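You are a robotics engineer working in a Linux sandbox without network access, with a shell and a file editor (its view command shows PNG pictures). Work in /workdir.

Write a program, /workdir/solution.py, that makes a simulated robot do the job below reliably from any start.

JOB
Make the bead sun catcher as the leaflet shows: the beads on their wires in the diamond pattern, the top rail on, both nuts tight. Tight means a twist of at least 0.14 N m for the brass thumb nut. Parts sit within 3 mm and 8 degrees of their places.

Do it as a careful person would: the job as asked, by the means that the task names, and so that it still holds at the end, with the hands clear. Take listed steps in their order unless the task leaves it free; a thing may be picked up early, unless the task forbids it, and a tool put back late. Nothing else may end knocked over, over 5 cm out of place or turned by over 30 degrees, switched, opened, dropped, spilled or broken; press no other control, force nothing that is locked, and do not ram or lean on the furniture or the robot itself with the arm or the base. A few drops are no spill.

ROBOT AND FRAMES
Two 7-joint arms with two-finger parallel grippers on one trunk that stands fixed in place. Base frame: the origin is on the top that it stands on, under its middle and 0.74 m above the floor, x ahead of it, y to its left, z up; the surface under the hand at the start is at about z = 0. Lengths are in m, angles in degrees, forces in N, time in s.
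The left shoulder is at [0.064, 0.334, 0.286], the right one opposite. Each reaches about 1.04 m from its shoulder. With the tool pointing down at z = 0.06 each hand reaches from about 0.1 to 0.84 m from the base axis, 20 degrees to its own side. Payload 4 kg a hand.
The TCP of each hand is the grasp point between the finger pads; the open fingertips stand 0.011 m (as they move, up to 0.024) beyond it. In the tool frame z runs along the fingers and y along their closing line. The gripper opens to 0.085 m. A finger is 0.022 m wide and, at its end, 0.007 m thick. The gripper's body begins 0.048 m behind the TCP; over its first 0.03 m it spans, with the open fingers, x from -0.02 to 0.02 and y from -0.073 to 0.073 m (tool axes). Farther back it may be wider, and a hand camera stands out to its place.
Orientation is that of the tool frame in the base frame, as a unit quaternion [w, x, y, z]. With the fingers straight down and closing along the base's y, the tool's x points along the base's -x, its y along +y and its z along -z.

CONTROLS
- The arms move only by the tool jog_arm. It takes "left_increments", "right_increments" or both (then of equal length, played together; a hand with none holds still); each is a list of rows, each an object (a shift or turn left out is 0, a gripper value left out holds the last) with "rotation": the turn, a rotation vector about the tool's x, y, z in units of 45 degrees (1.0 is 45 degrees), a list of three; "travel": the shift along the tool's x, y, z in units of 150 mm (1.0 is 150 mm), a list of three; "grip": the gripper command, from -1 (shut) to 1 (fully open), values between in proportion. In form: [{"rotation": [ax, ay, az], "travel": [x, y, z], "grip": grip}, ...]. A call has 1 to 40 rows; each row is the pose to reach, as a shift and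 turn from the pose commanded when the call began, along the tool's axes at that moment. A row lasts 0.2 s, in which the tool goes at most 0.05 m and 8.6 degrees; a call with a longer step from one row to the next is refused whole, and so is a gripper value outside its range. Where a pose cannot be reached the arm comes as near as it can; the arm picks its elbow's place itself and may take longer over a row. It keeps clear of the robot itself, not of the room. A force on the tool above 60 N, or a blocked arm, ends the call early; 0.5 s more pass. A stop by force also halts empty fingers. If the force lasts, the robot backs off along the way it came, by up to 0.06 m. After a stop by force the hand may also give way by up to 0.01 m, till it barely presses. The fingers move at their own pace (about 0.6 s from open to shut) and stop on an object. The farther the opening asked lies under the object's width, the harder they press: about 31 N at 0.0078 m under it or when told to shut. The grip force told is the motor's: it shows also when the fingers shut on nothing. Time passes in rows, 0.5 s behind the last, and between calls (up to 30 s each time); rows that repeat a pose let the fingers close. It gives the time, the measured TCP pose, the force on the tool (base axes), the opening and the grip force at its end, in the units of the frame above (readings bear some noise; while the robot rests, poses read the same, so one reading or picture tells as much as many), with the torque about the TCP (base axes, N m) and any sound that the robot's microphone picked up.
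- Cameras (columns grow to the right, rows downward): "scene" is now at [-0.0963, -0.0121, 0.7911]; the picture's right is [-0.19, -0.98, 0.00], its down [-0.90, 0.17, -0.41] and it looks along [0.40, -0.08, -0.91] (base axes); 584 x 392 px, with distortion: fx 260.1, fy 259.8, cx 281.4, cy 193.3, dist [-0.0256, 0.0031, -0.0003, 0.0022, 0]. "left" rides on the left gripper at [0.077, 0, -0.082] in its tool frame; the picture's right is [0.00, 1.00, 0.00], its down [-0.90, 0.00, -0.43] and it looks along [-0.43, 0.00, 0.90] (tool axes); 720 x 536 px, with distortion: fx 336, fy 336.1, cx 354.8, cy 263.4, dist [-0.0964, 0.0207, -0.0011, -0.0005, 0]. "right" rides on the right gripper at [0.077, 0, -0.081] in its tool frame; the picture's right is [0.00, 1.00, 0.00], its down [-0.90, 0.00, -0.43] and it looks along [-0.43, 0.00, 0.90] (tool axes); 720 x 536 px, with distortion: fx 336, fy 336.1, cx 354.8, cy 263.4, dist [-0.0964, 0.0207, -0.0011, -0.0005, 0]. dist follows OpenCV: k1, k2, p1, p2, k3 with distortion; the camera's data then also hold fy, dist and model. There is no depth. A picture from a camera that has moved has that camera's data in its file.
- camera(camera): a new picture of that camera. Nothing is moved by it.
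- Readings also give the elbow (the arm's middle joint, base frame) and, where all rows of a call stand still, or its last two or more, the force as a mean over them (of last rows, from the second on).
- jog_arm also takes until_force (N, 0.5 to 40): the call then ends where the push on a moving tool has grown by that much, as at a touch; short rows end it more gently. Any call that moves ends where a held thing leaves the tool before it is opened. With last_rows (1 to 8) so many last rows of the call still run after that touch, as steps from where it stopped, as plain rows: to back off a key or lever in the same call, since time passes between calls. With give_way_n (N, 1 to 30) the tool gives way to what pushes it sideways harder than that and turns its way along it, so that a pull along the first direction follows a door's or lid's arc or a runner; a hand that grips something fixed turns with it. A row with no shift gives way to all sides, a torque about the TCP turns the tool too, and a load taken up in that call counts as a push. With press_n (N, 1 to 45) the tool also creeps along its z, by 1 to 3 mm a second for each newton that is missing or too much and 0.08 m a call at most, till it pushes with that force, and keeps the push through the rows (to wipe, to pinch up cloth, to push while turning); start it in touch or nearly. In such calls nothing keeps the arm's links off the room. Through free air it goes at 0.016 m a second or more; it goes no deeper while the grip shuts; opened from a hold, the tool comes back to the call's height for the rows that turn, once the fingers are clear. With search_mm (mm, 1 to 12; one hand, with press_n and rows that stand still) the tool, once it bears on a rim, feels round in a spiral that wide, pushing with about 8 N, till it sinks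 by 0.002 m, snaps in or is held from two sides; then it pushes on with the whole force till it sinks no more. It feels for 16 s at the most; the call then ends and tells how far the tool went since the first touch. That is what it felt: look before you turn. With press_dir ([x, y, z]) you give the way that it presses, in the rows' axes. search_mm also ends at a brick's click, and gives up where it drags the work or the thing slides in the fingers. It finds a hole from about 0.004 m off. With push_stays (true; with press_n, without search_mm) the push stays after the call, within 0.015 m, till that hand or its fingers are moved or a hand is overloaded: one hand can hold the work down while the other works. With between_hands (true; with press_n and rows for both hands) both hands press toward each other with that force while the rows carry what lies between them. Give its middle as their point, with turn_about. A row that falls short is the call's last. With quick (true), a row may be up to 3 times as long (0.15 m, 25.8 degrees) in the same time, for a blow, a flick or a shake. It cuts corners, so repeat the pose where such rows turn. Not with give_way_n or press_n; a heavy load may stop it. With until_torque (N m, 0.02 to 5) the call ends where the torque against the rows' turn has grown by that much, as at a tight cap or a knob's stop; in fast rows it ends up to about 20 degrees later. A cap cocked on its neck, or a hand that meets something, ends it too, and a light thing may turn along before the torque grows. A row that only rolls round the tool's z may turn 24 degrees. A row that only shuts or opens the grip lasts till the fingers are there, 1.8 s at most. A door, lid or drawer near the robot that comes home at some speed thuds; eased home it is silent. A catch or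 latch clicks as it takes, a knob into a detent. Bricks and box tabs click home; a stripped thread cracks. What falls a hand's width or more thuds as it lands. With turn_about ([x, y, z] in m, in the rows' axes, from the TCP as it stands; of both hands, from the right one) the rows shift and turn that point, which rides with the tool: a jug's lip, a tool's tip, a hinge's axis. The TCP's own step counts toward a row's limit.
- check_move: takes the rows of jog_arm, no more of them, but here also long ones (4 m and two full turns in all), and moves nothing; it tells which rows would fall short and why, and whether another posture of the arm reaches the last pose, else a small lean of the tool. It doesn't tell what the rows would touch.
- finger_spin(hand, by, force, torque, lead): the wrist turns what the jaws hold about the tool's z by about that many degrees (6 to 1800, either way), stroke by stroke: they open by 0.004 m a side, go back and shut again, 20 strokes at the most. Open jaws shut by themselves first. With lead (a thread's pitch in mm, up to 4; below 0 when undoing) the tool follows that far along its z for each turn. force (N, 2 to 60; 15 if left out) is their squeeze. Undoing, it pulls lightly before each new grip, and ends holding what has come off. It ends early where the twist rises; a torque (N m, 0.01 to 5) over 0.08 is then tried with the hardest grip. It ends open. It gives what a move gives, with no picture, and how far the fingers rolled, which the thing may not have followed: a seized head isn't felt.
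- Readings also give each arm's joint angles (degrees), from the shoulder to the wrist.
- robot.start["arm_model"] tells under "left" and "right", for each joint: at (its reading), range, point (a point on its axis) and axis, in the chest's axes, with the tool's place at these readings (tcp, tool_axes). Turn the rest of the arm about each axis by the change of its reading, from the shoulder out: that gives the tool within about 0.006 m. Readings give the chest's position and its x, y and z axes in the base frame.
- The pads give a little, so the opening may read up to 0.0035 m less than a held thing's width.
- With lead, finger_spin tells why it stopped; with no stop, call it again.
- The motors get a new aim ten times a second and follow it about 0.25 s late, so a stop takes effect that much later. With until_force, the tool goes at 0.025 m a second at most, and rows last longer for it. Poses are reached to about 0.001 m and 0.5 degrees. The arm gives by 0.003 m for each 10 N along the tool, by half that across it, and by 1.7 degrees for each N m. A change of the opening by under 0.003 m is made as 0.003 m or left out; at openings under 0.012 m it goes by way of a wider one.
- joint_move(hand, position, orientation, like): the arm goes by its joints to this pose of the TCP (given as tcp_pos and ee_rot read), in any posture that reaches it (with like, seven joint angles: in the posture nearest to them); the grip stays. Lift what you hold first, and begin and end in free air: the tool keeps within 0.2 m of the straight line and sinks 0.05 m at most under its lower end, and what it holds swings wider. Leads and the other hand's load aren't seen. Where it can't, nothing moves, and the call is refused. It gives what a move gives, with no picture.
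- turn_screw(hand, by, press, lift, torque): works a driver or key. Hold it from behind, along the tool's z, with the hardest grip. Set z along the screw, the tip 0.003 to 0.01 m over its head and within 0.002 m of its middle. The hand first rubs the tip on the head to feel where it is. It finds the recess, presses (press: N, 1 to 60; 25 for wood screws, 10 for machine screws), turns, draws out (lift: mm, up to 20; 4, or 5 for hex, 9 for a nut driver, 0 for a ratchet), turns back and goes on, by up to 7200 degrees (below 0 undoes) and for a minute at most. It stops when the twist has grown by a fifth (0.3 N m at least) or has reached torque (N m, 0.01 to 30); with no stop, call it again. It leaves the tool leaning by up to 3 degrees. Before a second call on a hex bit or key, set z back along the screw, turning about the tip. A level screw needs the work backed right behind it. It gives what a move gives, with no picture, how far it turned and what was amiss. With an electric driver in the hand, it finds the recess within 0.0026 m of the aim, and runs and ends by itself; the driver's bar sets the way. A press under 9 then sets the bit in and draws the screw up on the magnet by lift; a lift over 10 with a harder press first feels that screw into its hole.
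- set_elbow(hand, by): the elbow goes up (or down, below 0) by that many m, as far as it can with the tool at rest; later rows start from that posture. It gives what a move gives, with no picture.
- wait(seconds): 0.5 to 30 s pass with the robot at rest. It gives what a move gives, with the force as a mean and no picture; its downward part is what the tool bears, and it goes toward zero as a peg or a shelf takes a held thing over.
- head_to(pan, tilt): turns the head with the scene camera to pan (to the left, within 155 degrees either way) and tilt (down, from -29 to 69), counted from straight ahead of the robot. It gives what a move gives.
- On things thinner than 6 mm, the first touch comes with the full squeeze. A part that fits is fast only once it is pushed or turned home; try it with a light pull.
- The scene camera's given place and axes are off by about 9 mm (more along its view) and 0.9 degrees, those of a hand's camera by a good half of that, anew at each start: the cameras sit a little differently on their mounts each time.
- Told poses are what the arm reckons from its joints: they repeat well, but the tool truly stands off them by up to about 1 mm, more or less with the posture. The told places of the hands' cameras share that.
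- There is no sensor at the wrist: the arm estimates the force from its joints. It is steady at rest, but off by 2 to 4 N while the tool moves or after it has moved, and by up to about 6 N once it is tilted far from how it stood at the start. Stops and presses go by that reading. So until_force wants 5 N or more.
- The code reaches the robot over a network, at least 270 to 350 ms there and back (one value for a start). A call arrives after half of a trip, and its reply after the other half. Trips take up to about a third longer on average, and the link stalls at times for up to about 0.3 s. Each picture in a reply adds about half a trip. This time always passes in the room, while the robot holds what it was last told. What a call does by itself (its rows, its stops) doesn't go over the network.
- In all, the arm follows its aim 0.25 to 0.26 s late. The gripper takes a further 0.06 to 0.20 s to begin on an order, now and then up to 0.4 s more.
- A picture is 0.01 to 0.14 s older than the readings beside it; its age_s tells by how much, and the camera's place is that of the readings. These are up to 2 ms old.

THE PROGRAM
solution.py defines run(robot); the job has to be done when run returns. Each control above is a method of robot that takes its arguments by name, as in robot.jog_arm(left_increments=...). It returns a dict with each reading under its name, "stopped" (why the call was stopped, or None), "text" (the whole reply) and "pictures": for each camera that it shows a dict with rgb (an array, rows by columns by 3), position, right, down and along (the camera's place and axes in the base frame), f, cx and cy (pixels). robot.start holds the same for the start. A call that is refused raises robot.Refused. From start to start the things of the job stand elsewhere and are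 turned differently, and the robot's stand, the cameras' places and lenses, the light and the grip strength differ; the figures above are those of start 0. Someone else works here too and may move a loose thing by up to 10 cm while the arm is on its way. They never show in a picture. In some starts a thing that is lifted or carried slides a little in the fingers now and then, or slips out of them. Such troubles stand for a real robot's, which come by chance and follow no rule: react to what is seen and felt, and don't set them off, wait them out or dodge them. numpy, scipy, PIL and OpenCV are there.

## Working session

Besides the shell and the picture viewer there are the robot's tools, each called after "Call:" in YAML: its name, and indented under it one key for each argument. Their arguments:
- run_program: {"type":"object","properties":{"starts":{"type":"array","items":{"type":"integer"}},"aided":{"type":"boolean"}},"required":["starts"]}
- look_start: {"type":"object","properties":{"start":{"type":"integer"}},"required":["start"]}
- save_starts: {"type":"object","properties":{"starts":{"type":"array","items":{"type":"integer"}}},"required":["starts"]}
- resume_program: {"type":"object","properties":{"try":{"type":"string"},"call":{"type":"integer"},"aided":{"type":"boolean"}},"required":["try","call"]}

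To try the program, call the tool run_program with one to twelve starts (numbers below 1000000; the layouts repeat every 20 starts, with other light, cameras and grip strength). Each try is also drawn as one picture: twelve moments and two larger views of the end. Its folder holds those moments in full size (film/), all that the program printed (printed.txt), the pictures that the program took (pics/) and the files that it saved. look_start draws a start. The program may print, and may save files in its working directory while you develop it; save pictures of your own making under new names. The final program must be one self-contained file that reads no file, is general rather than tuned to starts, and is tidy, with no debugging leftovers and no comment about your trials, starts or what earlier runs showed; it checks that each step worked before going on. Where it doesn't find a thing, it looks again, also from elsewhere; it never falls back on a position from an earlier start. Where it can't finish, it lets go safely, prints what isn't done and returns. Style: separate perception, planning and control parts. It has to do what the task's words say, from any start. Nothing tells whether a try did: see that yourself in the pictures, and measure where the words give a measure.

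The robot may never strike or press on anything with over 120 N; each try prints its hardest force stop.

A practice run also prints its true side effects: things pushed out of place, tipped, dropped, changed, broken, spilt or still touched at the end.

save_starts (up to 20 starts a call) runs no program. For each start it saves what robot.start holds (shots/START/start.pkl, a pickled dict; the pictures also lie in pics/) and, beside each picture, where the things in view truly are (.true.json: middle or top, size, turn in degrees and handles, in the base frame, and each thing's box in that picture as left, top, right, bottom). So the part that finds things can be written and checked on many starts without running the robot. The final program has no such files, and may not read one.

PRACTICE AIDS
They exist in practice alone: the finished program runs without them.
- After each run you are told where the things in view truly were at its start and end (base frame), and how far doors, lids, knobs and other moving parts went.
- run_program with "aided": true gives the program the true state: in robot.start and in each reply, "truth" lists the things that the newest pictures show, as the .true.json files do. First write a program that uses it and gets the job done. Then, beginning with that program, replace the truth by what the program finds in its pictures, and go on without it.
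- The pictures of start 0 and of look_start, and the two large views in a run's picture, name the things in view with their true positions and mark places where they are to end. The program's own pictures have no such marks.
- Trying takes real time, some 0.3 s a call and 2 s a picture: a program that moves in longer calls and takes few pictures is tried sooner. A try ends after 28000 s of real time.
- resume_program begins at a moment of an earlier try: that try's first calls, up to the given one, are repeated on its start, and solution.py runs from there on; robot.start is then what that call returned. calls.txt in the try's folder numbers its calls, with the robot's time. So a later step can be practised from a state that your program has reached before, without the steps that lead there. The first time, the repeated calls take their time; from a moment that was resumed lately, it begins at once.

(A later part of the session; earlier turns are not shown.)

```bash
cd /workdir; cat dev/job.py
```

```text
from ctrl import *  # dev
import harness  # dev

# ======================================================================================
# The job
# ======================================================================================

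# where the hands look from: x, y (to the hand's own side), z, yaw (inward), tilt
SURVEYS = (((0.36, 0.35, 0.22, 90, 0), (0.40, 0.20, 0.24, 0, 0), (0.30, 0.15, 0.21, 0, -15),
            (0.33, 0.20, 0.22, 90, 15), (0.32, 0.15, 0.22, 180, 0)),
           ((0.40, 0.40, 0.19, 45, 0), (0.40, 0.27, 0.19, -20, 0), (0.41, 0.14, 0.20, -10, -10),
            (0.27, 0.14, 0.19, 10, 0), (0.33, 0.24, 0.19, 100, 20), (0.40, 0.22, 0.20, 150, -15)))
# tries (m; toward the camera's side, and across) when a part doesn't find its pin
NUDGES = ((0, 0), (0, 0), (-0.0015, 0), (0.0015, 0), (0, 0.0015), (0, -0.0015), (-0.003, 0), (0.003, 0))
SEATED_TWIST, TIGHT_TWIST, FIRM_TWIST = 0.07, 0.15, 0.22
THREAD_PITCH_MM = 1.25
NUT_OPENING = WIDTHS[NUT] + 0.011


class Job:
    def __init__(self, robot):
        self.link = Link(robot)
        self.hands = [Hand(self.link, name) for name in ("left", "right")]
        self.steps = assembly_steps()
        self.surveys = 0
        self.world = self.planner = None
        self.tight = []

    # ---- looking around

    def together(self, x, y, z, yaw, tilt):
        """Take the open hands to poses that mirror each other."""
        goals = {hand: Pose([x, hand.arm.side * y, z], attitude(-hand.arm.side * yaw, tilt)) for hand in self.hands}
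        count = max(len(glide(hand.pose, goal)) for hand, goal in goals.items())
        self.link.play({hand: glide(hand.pose, goal, count=count) + [goal] for hand, goal in goals.items()}, MAX_OPENING)

    def tour(self):
        """Views of the whole table; each tour looks from other places than the one before."""
        views = []
        for station in SURVEYS[self.surveys % len(SURVEYS)]:
            self.together(*station)
            views += [hand.look() for hand in self.hands]
        self.surveys += 1
        return views

    def first_look(self):
        """Calibrate the cameras and find the kit; False if its base doesn't show."""
        self.together(0.42, 0.22, 0.3, 180, 0)
        views = []
        for _ in SURVEYS:
            for hand in self.hands:
                hand.go(Pose(hand.arm.staging.p, hand.pose.R))
                hand.swing_to(hand.arm.staging)
            views += self.tour()
            world = calibrate(views) and World(views)
            if world and world.base.score > 0.36:
                self.world, self.planner = world, Planner(world, self.hands)
                note("world", world.base.pose.p, world.base.score, [sum(p.shape is k for p in world.loose) for k in (BEAD, SPACER, NUT, RAIL)])  # dev
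                for p in world.loose: note("   ", p.name, p.pose.p, p.pose.axis[2], p.score)  # dev
                return True
        return False

    def look_again(self, waiting):
        for hand in sorted(self.hands, key=lambda hand: hand.parked):
            hand.change_posture(hand.arm.staging, self.planner.terrain(), hand.hull())
        self.world.survey(self.tour(), waiting)
        self.planner.failed.clear()
        note("survey", [sum(p.shape is k for p in self.world.loose) for k in (BEAD, SPACER, NUT, RAIL)])  # dev
        for p in self.world.loose: note("   ", p.name, p.pose.p, p.pose.axis[2], p.score)  # dev

    def look_over(self, hand, point, yaws=(90, 45, 135, 0)):
        """Look down on a place from high enough to see what lies around it."""
        for yaw in yaws:
            goal = Pose([np.clip(point[0], 0.25, 0.42), point[1], 0.19], attitude(-hand.arm.side * yaw))
            if hand.arm.posture([goal]) and hand.travel(goal, self.planner.terrain(), opening=0.05):
                break
        return hand.look()

    def look_closely(self, hand, point):
        """Look at the place that the hand has just risen from."""
        if abs(hand.pose.axis[2]) < 0.9:
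            hand.travel(self.planner.viewpoint(hand, point, hand.pose.R), self.planner.terrain())
        return hand.look()

    def find_base_again(self, move):
        """Look from higher up for a base that isn't where it was."""
        hand = move.hand
        hand.rise(max(0, 0.24 - hand.pose.p[2]))
        for offset in (0, 0.07, -0.07):
            hand.go(Pose([0.34, self.world.base.pose.p[1] + offset, 0.27], attitude(attitude_angles(hand.pose.R)[0])))
            if self.world.refind_base([hand.look()], [move.carried()]):
                return

    def make_way(self, hand=None):
        """Park all hands but this one."""
        for other in self.hands:
            if other is not hand and not other.parked:
                other.parked = other.travel(other.arm.parking, self.planner.terrain())

    # ---- taking a part up

    def approach(self, move):
        """Go over the move's part and measure it from there; False if it isn't there or can't be reached."""
        hand = move.hand
        self.make_way(hand)
        if not hand.travel(hover_over(move.grasp), self.planner.terrain(), opening=move.opening, visit=move.grasp):
            self.planner.failed.append((hand, move.grasp))
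            return False
        view = hand.look()
        there = self.world.sharpen(move.part, view)
        self.world.review(view, but=move.part)
        return there

    def pick(self, move):
        """Take up the move's part from where the hand hovers; False if the fingers don't get it."""
        hand, hover = move.hand, hover_over(move.grasp)
        hand.go(hover_over(move.grasp, 0.04), move.opening)
        if hand.go(move.grasp, until_force=8) and hand.settle_at(move.grasp, 0.0013):
            hand.grip(SHUT)
            if -0.0065 < hand.opening - move.width < 0.004:
                move.held = hand.pose.inverse() @ move.part.pose
                move.held.p[1] = 0
                self.world.loose.remove(move.part)
                hand.go(hover, stride=0.02)
                return True
            hand.grip(move.opening)
        note("PICK FAILED", hand.miss(move.grasp))  # dev
        hand.go(hover, stride=0.02)
        self.planner.failed.append((hand, move.grasp))
        self.find_part_again(move.part, hand.look())
        return False

    def find_part_again(self, part, view):
        self.world.sharpen(part, view)
        self.world.review(view, but=part)

    def drag_clear(self, move):
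        """Drag a part that can't be gripped where it lies, if a close look bears that out."""
        hand, part, before = move.hand, move.part, move.part.pose.p
        note("DRAG", part.name, before, hand.name, attitude_angles(move.grasp.R), move.release.p - move.grasp.p)  # dev
        if self.approach(move) and not self.planner.best_move([part], None):
            hand.go(move.grasp.shifted(part.pose.p - before + 0.012 * UP), until_force=8)
            hand.drag(move.release.p - move.grasp.p)
            part.pose = part.pose.shifted((hand.pose.p - move.grasp.p) * [1, 1, 0])
            hand.rise(HOVER)
            self.find_part_again(part, self.look_over(hand, part.pose.p))

    # ---- letting go of it

    def carry(self, move, hover):
        if move.hand.travel(hover, self.planner.terrain(), move.held(move.part.shape.skin), visit=move.release):
            return True
        if move.hand.gripping:
            self.planner.failed.append((move.hand, move.release))
        return False

    def aim(self, move):
        """Measure the held part and the base in one view and correct the move; False if it has to be planned anew."""
        hand, world, planned = move.hand, self.world, move.release
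        view = hand.look()
        seen = measure_held(move.carried(), view)
        note("held", seen and ((hand.pose.inverse()(seen.pose.p) - move.held.p) * 1000, angle_between(seen.pose.axis, move.carried().pose.axis), seen.score))  # dev
        if not seen and move.part.shape is not BEAD:
            self.planner.failed.append((hand, planned))
            return False
        if seen:
            move.held = hand.pose.inverse() @ seen.pose
        if not world.follow_base([view], [move.carried()]):
            self.find_base_again(move)
            return False
        R = squared_up(move.part.shape, planned.R, move.held, world.base.pose)
        lowest = self.planner.lowest_release(move, move.slot, R, self.planner.terrain())
        if not (lowest and fit_for_pin(move.part.shape, move.held) and alike(planned, lowest[0])):
            return False
        move.release = lowest[0]
        return True

    def lower_on_pin(self, move, nudge):
        """Lower the held part over its pin, feeling for a touch; False if it didn't go on."""
        hand = move.hand
        shift = turn(UP, attitude_angles(move.release.R)[0]) @ [*nudge, 0]
        entry = entry_pose(move.slot, self.world.base.pose, move.held, move.release.R, 0.004).shifted(shift)
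        release = move.release.shifted(shift)
        hand.go(entry)
        hand.settle_at(entry, 0.0009)
        inside = entry.shifted(-min(0.01, entry.p[2] - release.p[2]) * UP)
        hand.follow(glide(hand.pose, inside, stride=0.0018) + glide(inside, release, stride=0.02), until_force=6)
        sunk = entry.p[2] - hand.pose.p[2] - 0.004
        note("lowered", sunk, hand.pose.p[2] - release.p[2])  # dev
        return sunk > THREADED_DEPTH[move.part.shape] - 0.0045

    def put_on_pin(self, move):
        """Thread the held part on its pin and let go of it; False if it didn't come to that."""
        hand, slot = move.hand, move.slot
        aside = 0.03 * move.release.R[:, 1] * (slot.shape is RAIL)
        hover = entry_pose(slot, self.world.base.pose, move.held, move.release.R, PIN_HOVER).shifted(aside)
        if not self.carry(move, hover):
            return False
        for nudge in NUDGES:
            if not (hand.gripping and self.aim(move)):
                return False
            if self.lower_on_pin(move, nudge) or not hand.gripping:
                break
            hand.rise(hover.p[2] - hand.pose.p[2])
            hand.go(hover)
        else:
            self.planner.failed.append((hand, move.release))
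            return False
        if slot.shape is NUT:
            self.screw_down(hand, slot)
        else:
            hand.grip(move.width + LET_GO)
        hand.rise(max(hover.p[2] - hand.pose.p[2], 0.02))
        if slot in self.tight:
            self.world.filled.append(slot)
        else:
            self.check_seat(hand, slot)
        return True

    def check_seat(self, hand, slot):
        """See whether the slot's part sits in its place, if need be from several sides."""
        world = self.world
        for yaws in (None, (90, 45, 135), (0, 180, 45)):
            part = world.seated(slot)
            view = self.look_over(hand, part.pose.p, yaws) if yaws else self.look_closely(hand, part.pose.p)
            base_seen = world.follow_base([view], [part]) or yaws and world.refind_base([view])
            if base_seen and world.shows_seated(slot, [view]):
                world.filled.append(slot)
                return
        note("NOT SEATED", slot.label)  # dev
        world.review(view)

    def put_down(self, move):
        """Set the held part on the mat; False if it didn't come to that."""
        hand, part, held = move.hand, move.part, move.held
        if not self.carry(move, move.release.shifted(HOVER * UP)):
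            return False
        seen = measure_held(move.carried(), hand.look())
        if seen:
            move.held = hand.pose.inverse() @ seen.pose
            note("held", (move.held.p - held.p) * 1000, angle_between(held.axis, move.held.axis), seen.score)  # dev
            if angle_between(held.axis, move.held.axis) > 8 or np.linalg.norm(held.p - move.held.p) > 0.004:
                return False
        hand.go(move.release.shifted(0.012 * UP))
        hand.go(move.release, stride=0.002, until_force=6)
        part.pose, part.close_looks = move.carried().pose, 0
        hand.grip(move.width + 0.012)
        hand.rise(HOVER)
        self.world.loose.append(part)
        self.find_part_again(part, self.look_closely(hand, part.pose.p))
        return True

    def put_back(self, move):
        """Return the held part to where it was, or else lower it onto whatever is below."""
        hand = move.hand
        back = hand.travel(hover_over(move.grasp), self.planner.terrain(), move.held(move.part.shape.skin))
        hand.go(move.grasp if back else hand.pose.shifted(-hand.pose.p[2] * UP), until_force=6)
        hand.grip(move.opening)
        hand.rise(HOVER)
        self.planner.failed.append((hand, move.grasp))

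    # ---- the nuts

    def screw_down(self, hand, slot):
        """Spin the nut down its post and tighten it. One that binds on the way is undone by a turn."""
        for _ in range(10):
            stiff = hand.spin(1080, torque=SEATED_TWIST, lead=THREAD_PITCH_MM)
            height = self.regrip_nut(hand, slot)
            note("spun", stiff, height)  # dev
            if height is None:
                return
            if stiff and height < 0.003:
                return self.tighten(hand, slot)
            if stiff:
                hand.spin(-360, lead=-THREAD_PITCH_MM)
        hand.grip(NUT_OPENING)

    def tighten(self, hand, slot):
        """Twist the seated nut till it is tight, and then a little more if the jaws can."""
        for _ in range(3):
            if hand.spin(90, torque=TIGHT_TWIST, force=60):
                self.tight.append(slot)
                hand.spin(60, torque=FIRM_TWIST, force=60)
            if self.regrip_nut(hand, slot) is None or slot in self.tight:
                return

    def regrip_nut(self, hand, slot):
        """Centre the open fingers on the nut. Gives how far it still is above its seat, or None if it doesn't show."""
        if hand.opening < WIDTHS[NUT] + 0.005:
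            hand.grip(NUT_OPENING)
        nut = self.world.nut_on_post(slot, hand.look())
        if not nut:
            return None
        height = nut.pose.p[2] - self.world.seated(slot).pose.p[2]
        tips = nut.pose.p[2] - np.clip(height, 0, 0.003) - 0.004
        hand.go(Pose([*nut.pose.p[:2], tips + fingertip(WIDTHS[NUT])], attitude(attitude_angles(hand.pose.R)[0])))
        return height

    def return_to_nut(self, slot):
        """Go back to a nut that is on its post but isn't tight."""
        way = self.planner.over_nut(slot)
        note("RETURN", slot.label, bool(way))  # dev
        if not way:
            return
        hand, hover = way
        self.make_way(hand)
        if hand.travel(hover, self.planner.terrain(), opening=NUT_OPENING) and self.regrip_nut(hand, slot) is not None:
            self.screw_down(hand, slot)
            hand.rise(0.03)
        self.planner.failed.append((hand, hover))

    # ---- the leaflet's steps

    def carry_out(self, move, slot):
        """Take the move's part to its slot, or to the mat if it has to be gripped anew."""
        hand, part, stock = move.hand, move.part, len(self.world.spare(slot))
        note("MOVE", slot.label, hand.name, part.pose.p, attitude_angles(move.grasp.R), attitude_angles(move.release.R), bool(move.slot), move.cost)  # dev
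        if not (self.approach(move) and slot.takes(part)):
            return
        move = self.planner.revised(move, slot)
        if not move: note("REVISE failed")  # dev
        if not (move and self.pick(move)):
            return
        for attempt in range(8):
            if not hand.gripping or attempt and not self.planner.choose_ending(move, slot if attempt < 5 else None):
                break
            if attempt: note("REPLAN", attitude_angles(move.release.R), bool(move.slot))  # dev
            if self.put_on_pin(move) if move.slot else self.put_down(move):
                return
        note("PUT BACK" if hand.gripping else "LOST", hand.pose.p)  # dev
        if hand.gripping:
            self.put_back(move)
        if np.linalg.norm((hand.pose.p - self.world.seated(slot).pose.p)[:2]) < 0.05:
            self.check_seat(hand, slot)
        else:
            self.world.review(self.look_over(hand, hand.pose.p))
        if slot not in self.world.filled and len(self.world.spare(slot)) < stock:
            self.look_again([slot])

    def fill_one(self, slots):
        """Work on the first slot for which a part can be gripped; False if there is none."""
        for slot in slots:
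            move = self.planner.best_move(self.world.spare(slot), slot)
            if move:
                self.carry_out(move, slot)
                return True
        return False

    def inspect_one(self, slots):
        """Have a close look at a part that may have been taken for the wrong thing; False if there is none."""
        move = self.planner.best_move([part for slot in slots for part in self.world.lookalikes(slot)], None)
        if move:
            note("INSPECT", move.part.name, move.part.pose.p)  # dev
            self.approach(move)
        return bool(move)

    def drag_one(self, slots):
        move = self.planner.best_drag({part for slot in slots for part in self.world.spare(slot)})
        if move:
            self.drag_clear(move)
        return bool(move)

    def do_step(self, slots):
        """Fill the slots of one step; False if that can't be done."""
        surveys = drags = 0
        for _ in range(16 + 4 * len(slots)):
            harness.dump(self)  # dev
            waiting = [slot for slot in slots if slot not in self.world.filled]
            if not waiting:
                break
            if self.fill_one(waiting) or self.inspect_one(waiting):
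                continue
            if drags < 2 and self.drag_one(waiting):
                drags += 1
            elif surveys < 4:
                self.look_again(waiting)
                surveys, drags = surveys + 1, 0
            else:
                break
        return all(slot in self.world.filled for slot in slots)

    def work(self):
        """Do the leaflet's steps in their order, as far as they go."""
        for step in self.steps:
            if not self.do_step(step):
                break
        for slot in 2 * self.steps[-1]:
            if slot in self.world.filled and slot not in self.tight:
                self.return_to_nut(slot)
        self.make_way()

    def undone(self):
        filled = self.world.filled if self.world else []
        missing = [f"{slot.label} is not on" for step in self.steps for slot in step if slot not in filled]
        return missing + [f"{slot.label} is not tight" for slot in filled if slot.shape is NUT and slot not in self.tight]


def run(robot):
    job = Job(robot)
    if job.first_look():
        job.work()
    else:
        print("The kit's base was not found.")
    undone = job.undone()
    print("Not done: " + "; ".join(undone) + "." if undone else "The sun catcher is made and both nuts are tight.")
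```

```bash
cd /workdir; cat dev/plan.py
```

```text
from world import *  # dev

# ======================================================================================
# Planning
# ======================================================================================

DOWNWARD = np.diag([1.0, -1.0, -1.0])
HOVER, STRIDE = 0.065, 0.044
TALLEST = MAT_TOP + BASE_HEIGHT + POST_LENGTH + 0.01
WIDTHS = {BEAD: 0.024, SPACER: 0.022, NUT: 0.022, RAIL: 0.028}
# how far a part has to be down its pin before it is let go
THREADED_DEPTH = {BEAD: 0.018, SPACER: 0.03, RAIL: 0.02, NUT: 0.006}
PIN_HOVER, LET_GO, SHUT = 0.015, 0.008, 0.0
TILTS = (0, 10, -10, 20, -20, 30, -30, 37, -37, 45, 53, 60, 66)
# where on the pad a part may be pinched: across it, in from its tip, and what that costs
PAD_SPOTS = ((0, 0.007, 0), (0, 0.0045, 0.3), (0.003, 0.0045, 0.5), (-0.003, 0.0045, 0.5),
             (0.0065, 0.0035, 1.2), (-0.0065, 0.0035, 1.2))
# the room left beside the fingers, how much wider than the part they open, and what that costs
FITS = ((0.005, 0.014, 0), (0.0025, 0.009, 0.8), (0.001, 0.005, 2.0))


def attitude(yaw, tilt=0.0, roll=0.0):
    """Tool axes: the camera's side points to yaw and is raised by tilt; roll lifts one finger."""
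    return turn(UP, yaw) @ DOWNWARD @ turn([roll, tilt, 0])


def attitude_angles(R):
    lean = np.cross(-UP, R[:, 2])
    lean *= angle_between(-UP, R[:, 2]) / max(np.linalg.norm(lean), 1e-9)
    upright = turn(-lean) @ R
    roll, tilt, _ = lean @ upright
    return np.array([heading(upright[:, 0]), tilt, roll])


def hover_over(tool, distance=HOVER):
    return tool.shifted(distance * unit(UP - tool.axis))


def alike(one, other):
    return np.linalg.norm(one.p - other.p) < 0.015 and np.trace(one.R.T @ other.R) > 1 + 2 * np.cos(np.radians(16))


def glide(start, end, spin=None, stride=STRIDE, count=0):
    """Poses from the start to the end, a row apart; spin is the change of yaw, by default the short way."""
    angles = attitude_angles(start.R)
    change = attitude_angles(end.R) - angles
    change[0] = wrap(change[0]) if spin is None else spin
    count = max(count, 1 + int(max(np.linalg.norm(end.p - start.p) / stride, np.linalg.norm(change) / 7.6)))
    return [Pose(start.p + share * (end.p - start.p), attitude(*(angles + share * change)))
            for share in np.arange(1, count + 1) / count]


def routes(arm, start, goal, terrain, points):
    """Paths that take the points over all that stands on the table: up, across and down. The likeliest come first."""
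    spin = arm.spin(start, goal)
    middle = np.r_[0.33, np.clip((start.p[1] + goal.p[1]) / 2, -0.2, 0.2), 0]
    for spin, stops in itertools.product((spin, spin - 360 * np.sign(spin)), ((start.p, goal.p), (middle, middle))):
        def across(height, stride):
            corners = [Pose([*p[:2], height], R) for p, R in zip((start.p, *stops, goal.p), (start.R, start.R, goal.R, goal.R))]
            legs = [glide(a, b, turning, stride) for a, b, turning in zip(corners, corners[1:], (0, spin, 0))]
            return corners[:1] + [pose for leg in legs for pose in leg]

        swept = np.vstack([pose(points) for pose in across(0, 0.012)])
        height = max(0.012 - terrain.headroom(swept, 0.012), TALLEST - swept[:, 2].min(), start.p[2], goal.p[2])
        if height < 0.36 and abs(spin) < 340:
            path = across(height, STRIDE)
            yield glide(start, path[0]) + path[1:] + glide(path[-1], goal)


class Arm:
    """Kinematics of one arm: a ball shoulder, an elbow and a ball wrist."""

    def __init__(self, model, chest):
        self.at, self.limits = np.array(model["at"]), np.array(model["range"])
        self.points, self.axes = np.array(model["point"]) + chest, np.array(model["axis"])
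        self.tool_at = Pose(np.array(model["tcp"]) + chest, np.array(model["tool_axes"]).T)
        self.shoulder, self.foot = self.points[1], self.points[0]
        self.side = np.sign(self.shoulder[1])
        self.lengths = np.linalg.norm(np.diff([*self.points[1::2], self.tool_at.p], axis=0), axis=1)
        R, signs = np.eye(3), []
        for axis, angle in zip(self.axes, self.at):
            signs.append(np.round((R.T @ axis)[1:].sum()))
            R = turn(axis, angle) @ R
        self.signs, self.tool_in_wrist = np.array(signs), R.T @ self.tool_at.R
        self.swivels = self.side * np.radians([12, 25, 40, 55, -12])
        self.staging = Pose([0.42, 0.22 * self.side, 0.3], attitude(-90 * self.side))
        self.parking = Pose([0.34, 0.46 * self.side, 0.26], attitude(-45 * self.side))

    def spin(self, start, goal):
        """The change of yaw between two poses that doesn't turn the camera's side past the shoulder."""
        bearings = [heading(self.shoulder - pose.p + self.lengths[2] * pose.axis) for pose in (start, goal)]
        yaws = [(attitude_angles(pose.R)[0] - bearing) % 360 for pose, bearing in zip((start, goal), bearings)]
        return yaws[1] - yaws[0] + wrap(bearings[1] - bearings[0])

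    def tool(self, joints):
        pose = Pose()
        for point, axis, change in zip(self.points, self.axes, joints - self.at):
            R = turn(axis, change)
            pose = pose @ Pose(point - R @ point, R)
        return pose @ self.tool_at

    def eased(self, joints):
        """The tool's axes once the wrist's joints have come away from their ends."""
        wrist = np.clip(joints[4:], self.limits[4:, 0] + 25, self.limits[4:, 1] - 25)
        return self.tool(np.r_[joints[:4], wrist]).R

    def joints(self, tools):
        """Joint angles for each pose and each elbow swivel; None if the wrist can't get to all of them."""
        upper, lower, hand = self.lengths
        p, R = np.array([tool.p for tool in tools])[:, None], np.array([tool.R for tool in tools])[:, None]
        to_wrist = p - hand * R[..., 2] - self.shoulder
        span, way = np.linalg.norm(to_wrist, axis=2, keepdims=True), unit(to_wrist)
        out = (upper ** 2 - lower ** 2 + span ** 2) / (2 * span)
        if np.abs(out).max() >= upper:
            return None
        above = unit(UP - way[..., 2:] * way)
        bend = np.cos(self.swivels)[:, None] * above + np.sin(self.swivels)[:, None] * cross(above, way)
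        elbow = out * way + np.sqrt(upper ** 2 - out ** 2) * bend
        first, second = unit(elbow), unit(to_wrist - elbow)
        hinge = unit(cross(first, second))
        upper_R, lower_R = (np.stack([cross(hinge, z), hinge, z], -1) for z in (first, second))
        wrist_R = lower_R.swapaxes(2, 3) @ R @ self.tool_in_wrist.T
        return np.degrees(np.stack([*zyz(upper_R), np.arccos((first * second).sum(2)), *zyz(wrist_R)], -1)) * self.signs

    def posture(self, tools):
        """(strain, joint angles at the first pose) of the easiest way to take all the poses; None if there is none."""
        rows = self.joints(tools)
        if rows is None:
            return None
        room = np.minimum(rows - self.limits[:, 0], self.limits[:, 1] - rows).min(0)
        room[np.ptp(rows, axis=0) > 100] = 0
        strain = (np.clip(1 - room / [25, 20, 25, 10, 25, 15, 40], 0, 1) ** 2).sum(1) + 0.1 * np.arange(len(room))
        strain += 0.5 * np.clip(1 - np.abs(rows[..., [1, 5]]).min(0) / 15, 0, 1).sum(1)
        strain[(room < [6, 6, 6, 2, 6, 5, 12]).any(1)] = np.inf
        best = strain.argmin()
        return (strain[best], rows[0, best]) if np.isfinite(strain[best]) else None


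def zyz(R):
    return np.arctan2(R[..., 1, 2], R[..., 0, 2]), np.arccos(R[..., 2, 2].clip(-1, 1)), np.arctan2(R[..., 2, 1], -R[..., 2, 0])


@functools.cache
def hand_points(opening, travel=0.0):
    """Points on the hand in the tool frame."""
    fingers = [body.surface(0.003 if body.radius < 0.035 else 0.005) for body in finger_bodies(opening, travel)]
    rest = [body.surface(0.005 if body.radius < 0.1 else 0.012) for body in HAND_BODIES]
    return np.vstack(fingers + rest).astype(np.float32)


class Terrain:
    """The height of everything on the table, for telling whether the hand is clear of it."""

    CELL, CORNER, SIZE = 0.001, np.array([-0.1, -0.75]), (900, 1500)

    def __init__(self, world, arms, but=None):
        self.heights = np.zeros(self.SIZE, np.float32)
        for part in [world.mat] + world.things(but):
            for body in part.shape.bodies:
                self.add(body, part.pose)
        for arm in arms:
            self.add(ARM_FOOT, Pose(arm.foot * [1, 1, 0]))
        for body in TRUNK_BODIES:
            self.add(body, Pose())
        for shift in itertools.product((0, self.CELL), repeat=2):
            cells = self.cells(world.clutter + shift)
            self.heights[cells] = np.maximum(self.heights[cells], 0.04)
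        self.grown, self.spots = {}, {}

    def cells(self, points):
        return tuple(((points[:, k] - self.CORNER[k]) / self.CELL + 0.5).clip(0, self.SIZE[k] - 1).astype(int) for k in (0, 1))

    def add(self, body, pose):
        rows, columns = (slice(index.min(), index.max() + 1) for index in self.cells(pose(body.points)))
        xy = np.stack(np.mgrid[rows, columns], -1) * self.CELL + self.CORNER
        normals = body.planes[:, :3] @ pose.R.T
        rise = np.where(np.abs(normals[:, 2]) < 1e-6, 1e-6, normals[:, 2])
        limits = (normals @ pose.p - body.planes[:, 3] - xy @ normals[:, :2].T) / rise
        top, bottom = limits[..., rise > 0].min(-1), limits[..., rise < 0].max(-1)
        self.heights[rows, columns] = np.maximum(self.heights[rows, columns], np.where(top >= bottom, top, 0))

    def headroom(self, points, margin):
        """The least height of the points over what lies within the margin beside them."""
        if margin not in self.grown:
            self.grown[margin] = cv2.dilate(self.heights, disc(round(margin / self.CELL)))
        return (points[:, 2] - self.grown[margin][self.cells(points)]).min()

    def clear(self, tools, points, margin):
        return all(self.headroom(tool(points), margin) > 0.0015 for tool in tools)

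    def free_spots(self, arm):
        """Up to four places on the mat, within the arm's easy reach, with the most room around them."""
        if arm not in self.spots:
            flat = np.abs(self.heights - MAT_TOP) < 0.001
            room = cv2.distanceTransform(flat.astype(np.uint8), cv2.DIST_L2, 5)[::5, ::5] * self.CELL
            xy = np.stack(np.indices(room.shape), -1) * 5 * self.CELL + self.CORNER
            room *= (np.linalg.norm(xy - arm.shoulder[:2], axis=2) > 0.26) & (arm.side * xy[..., 1] > -0.15)
            self.spots[arm] = []
            while len(self.spots[arm]) < 4 and room.max() > 0.028:
                spot = xy[np.unravel_index(room.argmax(), room.shape)]
                self.spots[arm].append(np.r_[spot, MAT_TOP])
                room[np.linalg.norm(xy - spot, axis=2) < 0.06] = 0
        return self.spots[arm]


class Move:
    """One part's trip: the hand, where it grips, and where it lets go (on a slot's pin, or on the mat)."""

    def __init__(self, hand, part, grasp, width, opening):
        self.hand, self.part, self.grasp, self.width, self.opening = hand, part, grasp, width, opening
        self.held = grasp.inverse() @ part.pose
        self.slot = self.release = None
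        self.cost = 0.0

    def carried(self):
        """The part, where the hand is believed to hold it now."""
        return self.part.at(self.hand.pose @ self.held)


def grasps(part):
    """(cost, tool pose, width) of the ways to pinch a part."""
    width, pose = WIDTHS[part.shape], part.pose
    if part.shape is RAIL:
        upper = np.sign(pose.axis[2])
        places = [side * x for x in (0.0145, 0.0435, 0.06, 0.075, 0.09) for side in (1, -1)]
        for way, x, tilt, shallow in itertools.product((1, -1), [0] + places, (0, 12, -12, 24, -24), (0, 0.0015, 0.003)):
            R = pose.R * [way, -way * upper, -upper] @ turn([0, tilt, 0])
            depth = 0.0035 - shallow - PAD_HALF_WIDTH * np.sin(np.radians(abs(tilt)))
            cost = abs(x) * 25 + abs(tilt) / 12 + 300 * shallow
            yield cost, Pose(pose([x, 0, 0]) - R[:, 2] * (fingertip(width) - depth), R), width
        return
    upright = abs(pose.axis[2]) > 0.97
    if part.shape is SPACER:
        places = [(0.02 * np.sign(pose.axis[2]), 0)] if upright else [(0.018, 0), (-0.018, 0), (0, 0.3)]
    elif part.shape is NUT:
        places = [(0.001, 0), (-0.001, 0.4)] if upright and pose.axis[2] < 0 else [(NUT_HEAD_MIDDLE, 0)]
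    else:
        places = [(0.0, 0)]
    sides = [(yaw, width) for yaw in (range(0, 360, 10) if upright else heading(pose.axis) + np.array([0, 180]))]
    if part.shape is BEAD and not upright:
        sides += [(heading(pose.axis) + yaw, BEAD_HEIGHT + 0.003) for yaw in (90, 270)]
    for (z, extra), (yaw, width), tilt in itertools.product(places, sides, TILTS):
        R = attitude(yaw, tilt)
        for x, depth, cost in PAD_SPOTS:
            if not (x and abs(tilt) < 20 and upright):
                yield extra + cost + (tilt / 60) ** 2, Pose(pose([0, 0, z]) - R @ [x, 0, fingertip(width) - depth], R), width


def top_in_hand(shape, held):
    """The direction, in the tool frame, that has to point up when the held part goes on."""
    if shape is NUT:
        return held.axis
    pinch = np.array([0, 0, fingertip(WIDTHS[shape])])
    if shape is SPACER and abs((pinch - held.p) @ held.axis) > 0.012:
        return held.axis * np.sign((pinch - held.p) @ held.axis)
    return -held.axis * np.sign(held.axis[2] + 1e-9)


def tilt_for(direction):
    """The tool's tilt at which a direction of the tool frame points up."""
    return np.degrees(np.arctan2(direction[0], -direction[2]))


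def entry_pose(slot, base, held, R, gap):
    """The tool pose with the held part's lower end the gap above the tip of the slot's pin."""
    middle = base([slot.local.p[0], 0, slot.pin_length + slot.shape.points[:, 2].max() + gap])
    return Pose(middle - R @ held.p, R)


def squared_up(shape, R, held, base):
    """Tool axes near R with which the held part stands square to the base."""
    top = R @ top_in_hand(shape, held)
    if angle_between(top, UP) > {BEAD: 4, NUT: 4, SPACER: 0.8, RAIL: 0}[shape]:
        R = turn(unit(np.cross(top, UP) + 1e-12), angle_between(top, UP)) @ R
    if shape is RAIL:
        R = turn(UP, wrap(2 * (heading(base.R[:, 0]) - heading(R @ held.R[:, 0]))) / 2) @ R
    return R


def least_ending_cost(shape, held):
    """What letting go of a part that is held so costs at the least."""
    top = top_in_hand(shape, held)
    return 1.5 * (tilt_for(top) / 45) ** 2 if fit_for_pin(shape, held) else 5 if abs(top[1]) < 0.3 and top[2] < 0 else 10


def fit_for_pin(shape, held):
    """Whether a part that is held so can go straight on its pin. A nut has to lie on the hand's axis."""
    top = top_in_hand(shape, held)
    if shape is NUT:
        return angle_between(top, -UP) < 7 and abs(held.p[0]) < 0.0025
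    return abs(top[1]) < 0.3 and abs(tilt_for(top)) < 62


class Planner:
    """Chooses the hand, the grip and the way of letting go for the next part."""

    def __init__(self, world, hands):
        self.world, self.hands = world, hands
        self.failed = []

    def terrain(self, but=None):
        return Terrain(self.world, [hand.arm for hand in self.hands], but)

    def reach(self, hand, tool, hover):
        """(cost, joint angles) for coming down to a pose; None if the hand can't."""
        crossing = max(0, -hand.arm.side * tool.p[1] - 0.1)
        crowding = max(0, 0.3 - np.linalg.norm(tool.p[:2] - hand.arm.shoulder[:2] * [1, -1]))
        if crowding > 0.15 or any(hand is other and alike(pose, tool) for other, pose in self.failed):
            return None
        posture = hand.arm.posture([tool, hover, hover.shifted(0.07 * UP)])
        return posture and (posture[0] + 8 * crossing + 25 * crowding, posture[1])

    def best_move(self, parts, slot):
        """The cheapest move that brings one of the parts to the slot, or nearer to being fit for it."""
        parts = ([part for part in parts if on_ledge(self.world.base, part.pose.p)]
                 or [part for part in parts if beyond_mat(self.world.mat, part.pose.p) < 0.08] or parts)
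        best = None
        for part in sorted(parts, key=lambda part: (-round(abs(part.pose.axis[2])), -round(part.pose.axis[2]) * (part.shape is NUT))):
            best = self.move_for(part, slot, self.hands, best.cost if best else np.inf) or best
        return best

    def revised(self, move, slot):
        """The move fitted to a new measurement of its part; None if another grasp is now far better."""
        near = self.move_for(move.part, slot, [move.hand], near=move.grasp)
        if near and near.cost > 2 and move.part.close_looks < 3 and self.move_for(move.part, slot, self.hands, near.cost - 2):
            return None
        return near

    def move_for(self, part, slot, hands, limit=np.inf, near=None):
        """The cheapest move of the part under the limit, if wanted with a grasp near a given one."""
        terrain, endings, best = self.terrain(but=part), {}, None
        options = [(cost + least_ending_cost(part.shape, grasp.inverse() @ part.pose), cost, grasp, width)
                   for cost, grasp, width in grasps(part) if not near or alike(near, grasp)]
        for least, cost, grasp, width in sorted(options, key=lambda option: option[0]):
            if least + 0.15 >= limit * 0.85:
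                break
            postures = [(hand, self.reach(hand, grasp, hover_over(grasp))) for hand in hands]
            postures = [(hand, *posture) for hand, posture in postures if posture and least + posture[0] < limit]
            room = postures and self.room_for(terrain, grasp, width)
            for hand, strain, joints in postures if room else ():
                move = Move(hand, part, grasp, width, room[0])
                move.cost = cost + room[1] + strain + hand.effort(joints)
                if move.cost + least - cost >= limit:
                    continue
                key = hand.name, tuple(np.round(np.r_[move.held.p, top_in_hand(part.shape, move.held) / 20], 3))
                if key not in endings:
                    endings[key] = self.endings(move, slot, terrain)
                for end_cost, end_joints, release, goal in endings[key]:
                    total = move.cost + end_cost + abs(end_joints[6] - joints[6]) / 250
                    if total < limit:
                        limit, best = total, (move, release, goal)
        if not best:
            return None
        move, move.release, move.slot = best
        move.cost = limit
        return move

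    @staticmethod
    def room_for(terrain, grasp, width):
        """(opening, cost) of the roomiest way to bring the fingers to a grasp; None if there is none."""
        path = [hover_over(grasp, distance) for distance in (0, 0.01, 0.025, 0.045, HOVER)]
        found = None
        for margin, wider, cost in reversed(FITS):
            if not terrain.clear(path, hand_points(width + wider, wider), margin):
                break
            found = width + wider, cost
        return found

    def choose_ending(self, move, slot):
        """Plan anew how to let go of the part that the hand holds; False if there is no way."""
        options = self.endings(move, slot, self.terrain())
        if options:
            _, _, move.release, move.slot = min(options, key=lambda option: option[0] + move.hand.effort(option[1]))
        return bool(options)

    def endings(self, move, slot, terrain):
        """(cost, joint angles, tool pose, slot or None) of the ways to let go of the part that the move holds."""
        options = self.on_pin(move, slot, terrain) if slot and fit_for_pin(slot.shape, move.held) else []
        return options or self.on_mat(move, terrain)

    def on_pin(self, move, slot, terrain):
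        tilt, base, options = tilt_for(top_in_hand(slot.shape, move.held)), self.world.base.pose, []
        for yaw in (0, 180) if slot.shape is RAIL else range(0, 360, 15):
            R = attitude(heading(base.R[:, 0]) + yaw, tilt)
            lowest = self.lowest_release(move, slot, R, terrain)
            posture = lowest and self.reach(move.hand, lowest[0], entry_pose(slot, base, move.held, R, PIN_HOVER))
            if posture:
                options.append((lowest[1] + posture[0] + 1.5 * (tilt / 45) ** 2, posture[1], lowest[0], slot))
        return options

    def lowest_release(self, move, slot, R, terrain):
        """(tool pose, cost) of the lowest place on the pin to which a hand with the axes R can bring its part."""
        half, seat = slot.shape.points[:, 2].max(), slot.local.p[2]
        highest = slot.pin_length + half - THREADED_DEPTH[slot.shape]
        lowest = highest if slot.shape is NUT else min(seat + 0.001, highest)
        top = Pose(self.world.base.pose([slot.local.p[0], 0, highest]) - R @ move.held.p, R)
        room = terrain.headroom(top(hand_points(move.width + LET_GO, LET_GO)), 0.003) - 0.0015
        sink = min(room, highest - lowest)
        return (top.shifted(-sink * UP), 20 * (highest - sink - lowest)) if room >= 0 else None

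    def on_mat(self, move, terrain):
        """Ways to put the part on a free spot of the mat: upright if that can be done, else lying."""
        shape, held = move.part.shape, move.held
        top = top_in_hand(shape, held)
        slack = (0,) if shape in (SPACER, RAIL) else (0, 12, -12)
        ways = [(tilt_for(top) + off, 5 + abs(off) / 10) for off in slack]
        if shape is not RAIL:
            ways += [(wrap(tilt_for(top) + quarter + off), 10 + abs(off) / 10) for off in slack for quarter in (90, -90)]
        if abs(top[1]) >= 0.3:
            ways = [(0, 10)]
        points, options = hand_points(move.width + 0.012, 0.012), []
        for tilt, cost in ways:
            R = attitude(0, tilt)
            under = -((held(shape.points) @ R.T)[:, 2]).min()
            drop = max(0.0005, 0.002 - under - (points @ R.T)[:, 2].min())
            if drop > 0.005:
                continue
            for spot, yaw in itertools.product(terrain.free_spots(move.hand.arm), range(0, 360, 30)):
                R = attitude(yaw, tilt)
                release = Pose(np.r_[(spot - R @ held.p)[:2], spot[2] + under + drop], R)
                roomy = terrain.headroom(release(held(shape.skin)), 0.012) > 0 and terrain.clear([release], points, 0.005)
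                posture = roomy and self.reach(move.hand, release, release.shifted(HOVER * UP))
                if posture:
                    options.append((cost + 300 * drop + posture[0], posture[1], release, None))
            if options:
                break
        return options

    def best_drag(self, parts):
        """A move in which shut fingers press on one of the parts and drag it to where there is more room."""
        for part in parts:
            terrain, skin = self.terrain(but=part), part.pose(part.shape.skin)
            off_middle = np.linalg.norm((skin - part.pose.p)[:, :2], axis=1)
            top = np.r_[part.pose.p[:2], skin[off_middle < 0.009, 2].max()]
            for margin, distance, yaw in itertools.product((0.02, 0.012, 0.007), (0.025, 0.04, 0.06), range(0, 360, 20)):
                shift = distance * level(yaw)
                passable = all(terrain.headroom(skin + share * shift, 0) > -0.003 for share in (0.25, 0.5, 0.75, 1))
                if passable and terrain.headroom(skin[off_middle < 0.04] + shift, margin) > -0.003:
                    move = self.press_on(part, top, shift, terrain)
                    if move:
                        return move
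        return None

    def press_on(self, part, top, shift, terrain):
        for tilt in (0, 15, -15, 30):
            options = []
            for hand, yaw in itertools.product(self.hands, range(0, 360, 30)):
                R = attitude(yaw, tilt)
                press = Pose(top - R @ [-PAD_HALF_WIDTH * np.sign(tilt), 0, fingertip(SHUT)], R)
                path = [hover_over(press), hover_over(press, 0.03), press, press.shifted(shift / 2), press.shifted(shift)]
                posture = self.reach(hand, press, path[0])
                if posture and terrain.clear(path, hand_points(SHUT), 0.003):
                    move = Move(hand, part, press, 0, SHUT)
                    move.release, move.cost = path[-1], posture[0] + hand.effort(posture[1])
                    options.append(move)
            if options:
                return min(options, key=lambda move: move.cost)
        return None

    def over_nut(self, slot):
        """(hand, tool pose) of the easiest way to come over a nut on its post; None if there is none."""
        options = []
        for hand, yaw in itertools.product(self.hands, range(0, 360, 30)):
            tool = Pose(self.world.seated(slot).pose.p + 0.045 * UP, attitude(yaw))
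            posture = self.reach(hand, tool, tool.shifted(-0.025 * UP))
            if posture:
                options.append((posture[0] + hand.effort(posture[1]), hand, tool))
        return min(options, key=lambda option: option[0])[1:] if options else None

    def viewpoint(self, hand, point, R):
        """A tool pose with the axes R from which the hand's camera sees the point, clear of everything."""
        tool = Pose(point - 0.11 * R[:, 2], R)
        return tool.shifted(max(0, 0.012 - self.terrain().headroom(tool(hand_points(round(hand.opening, 3))), 0.012)) * UP)
```

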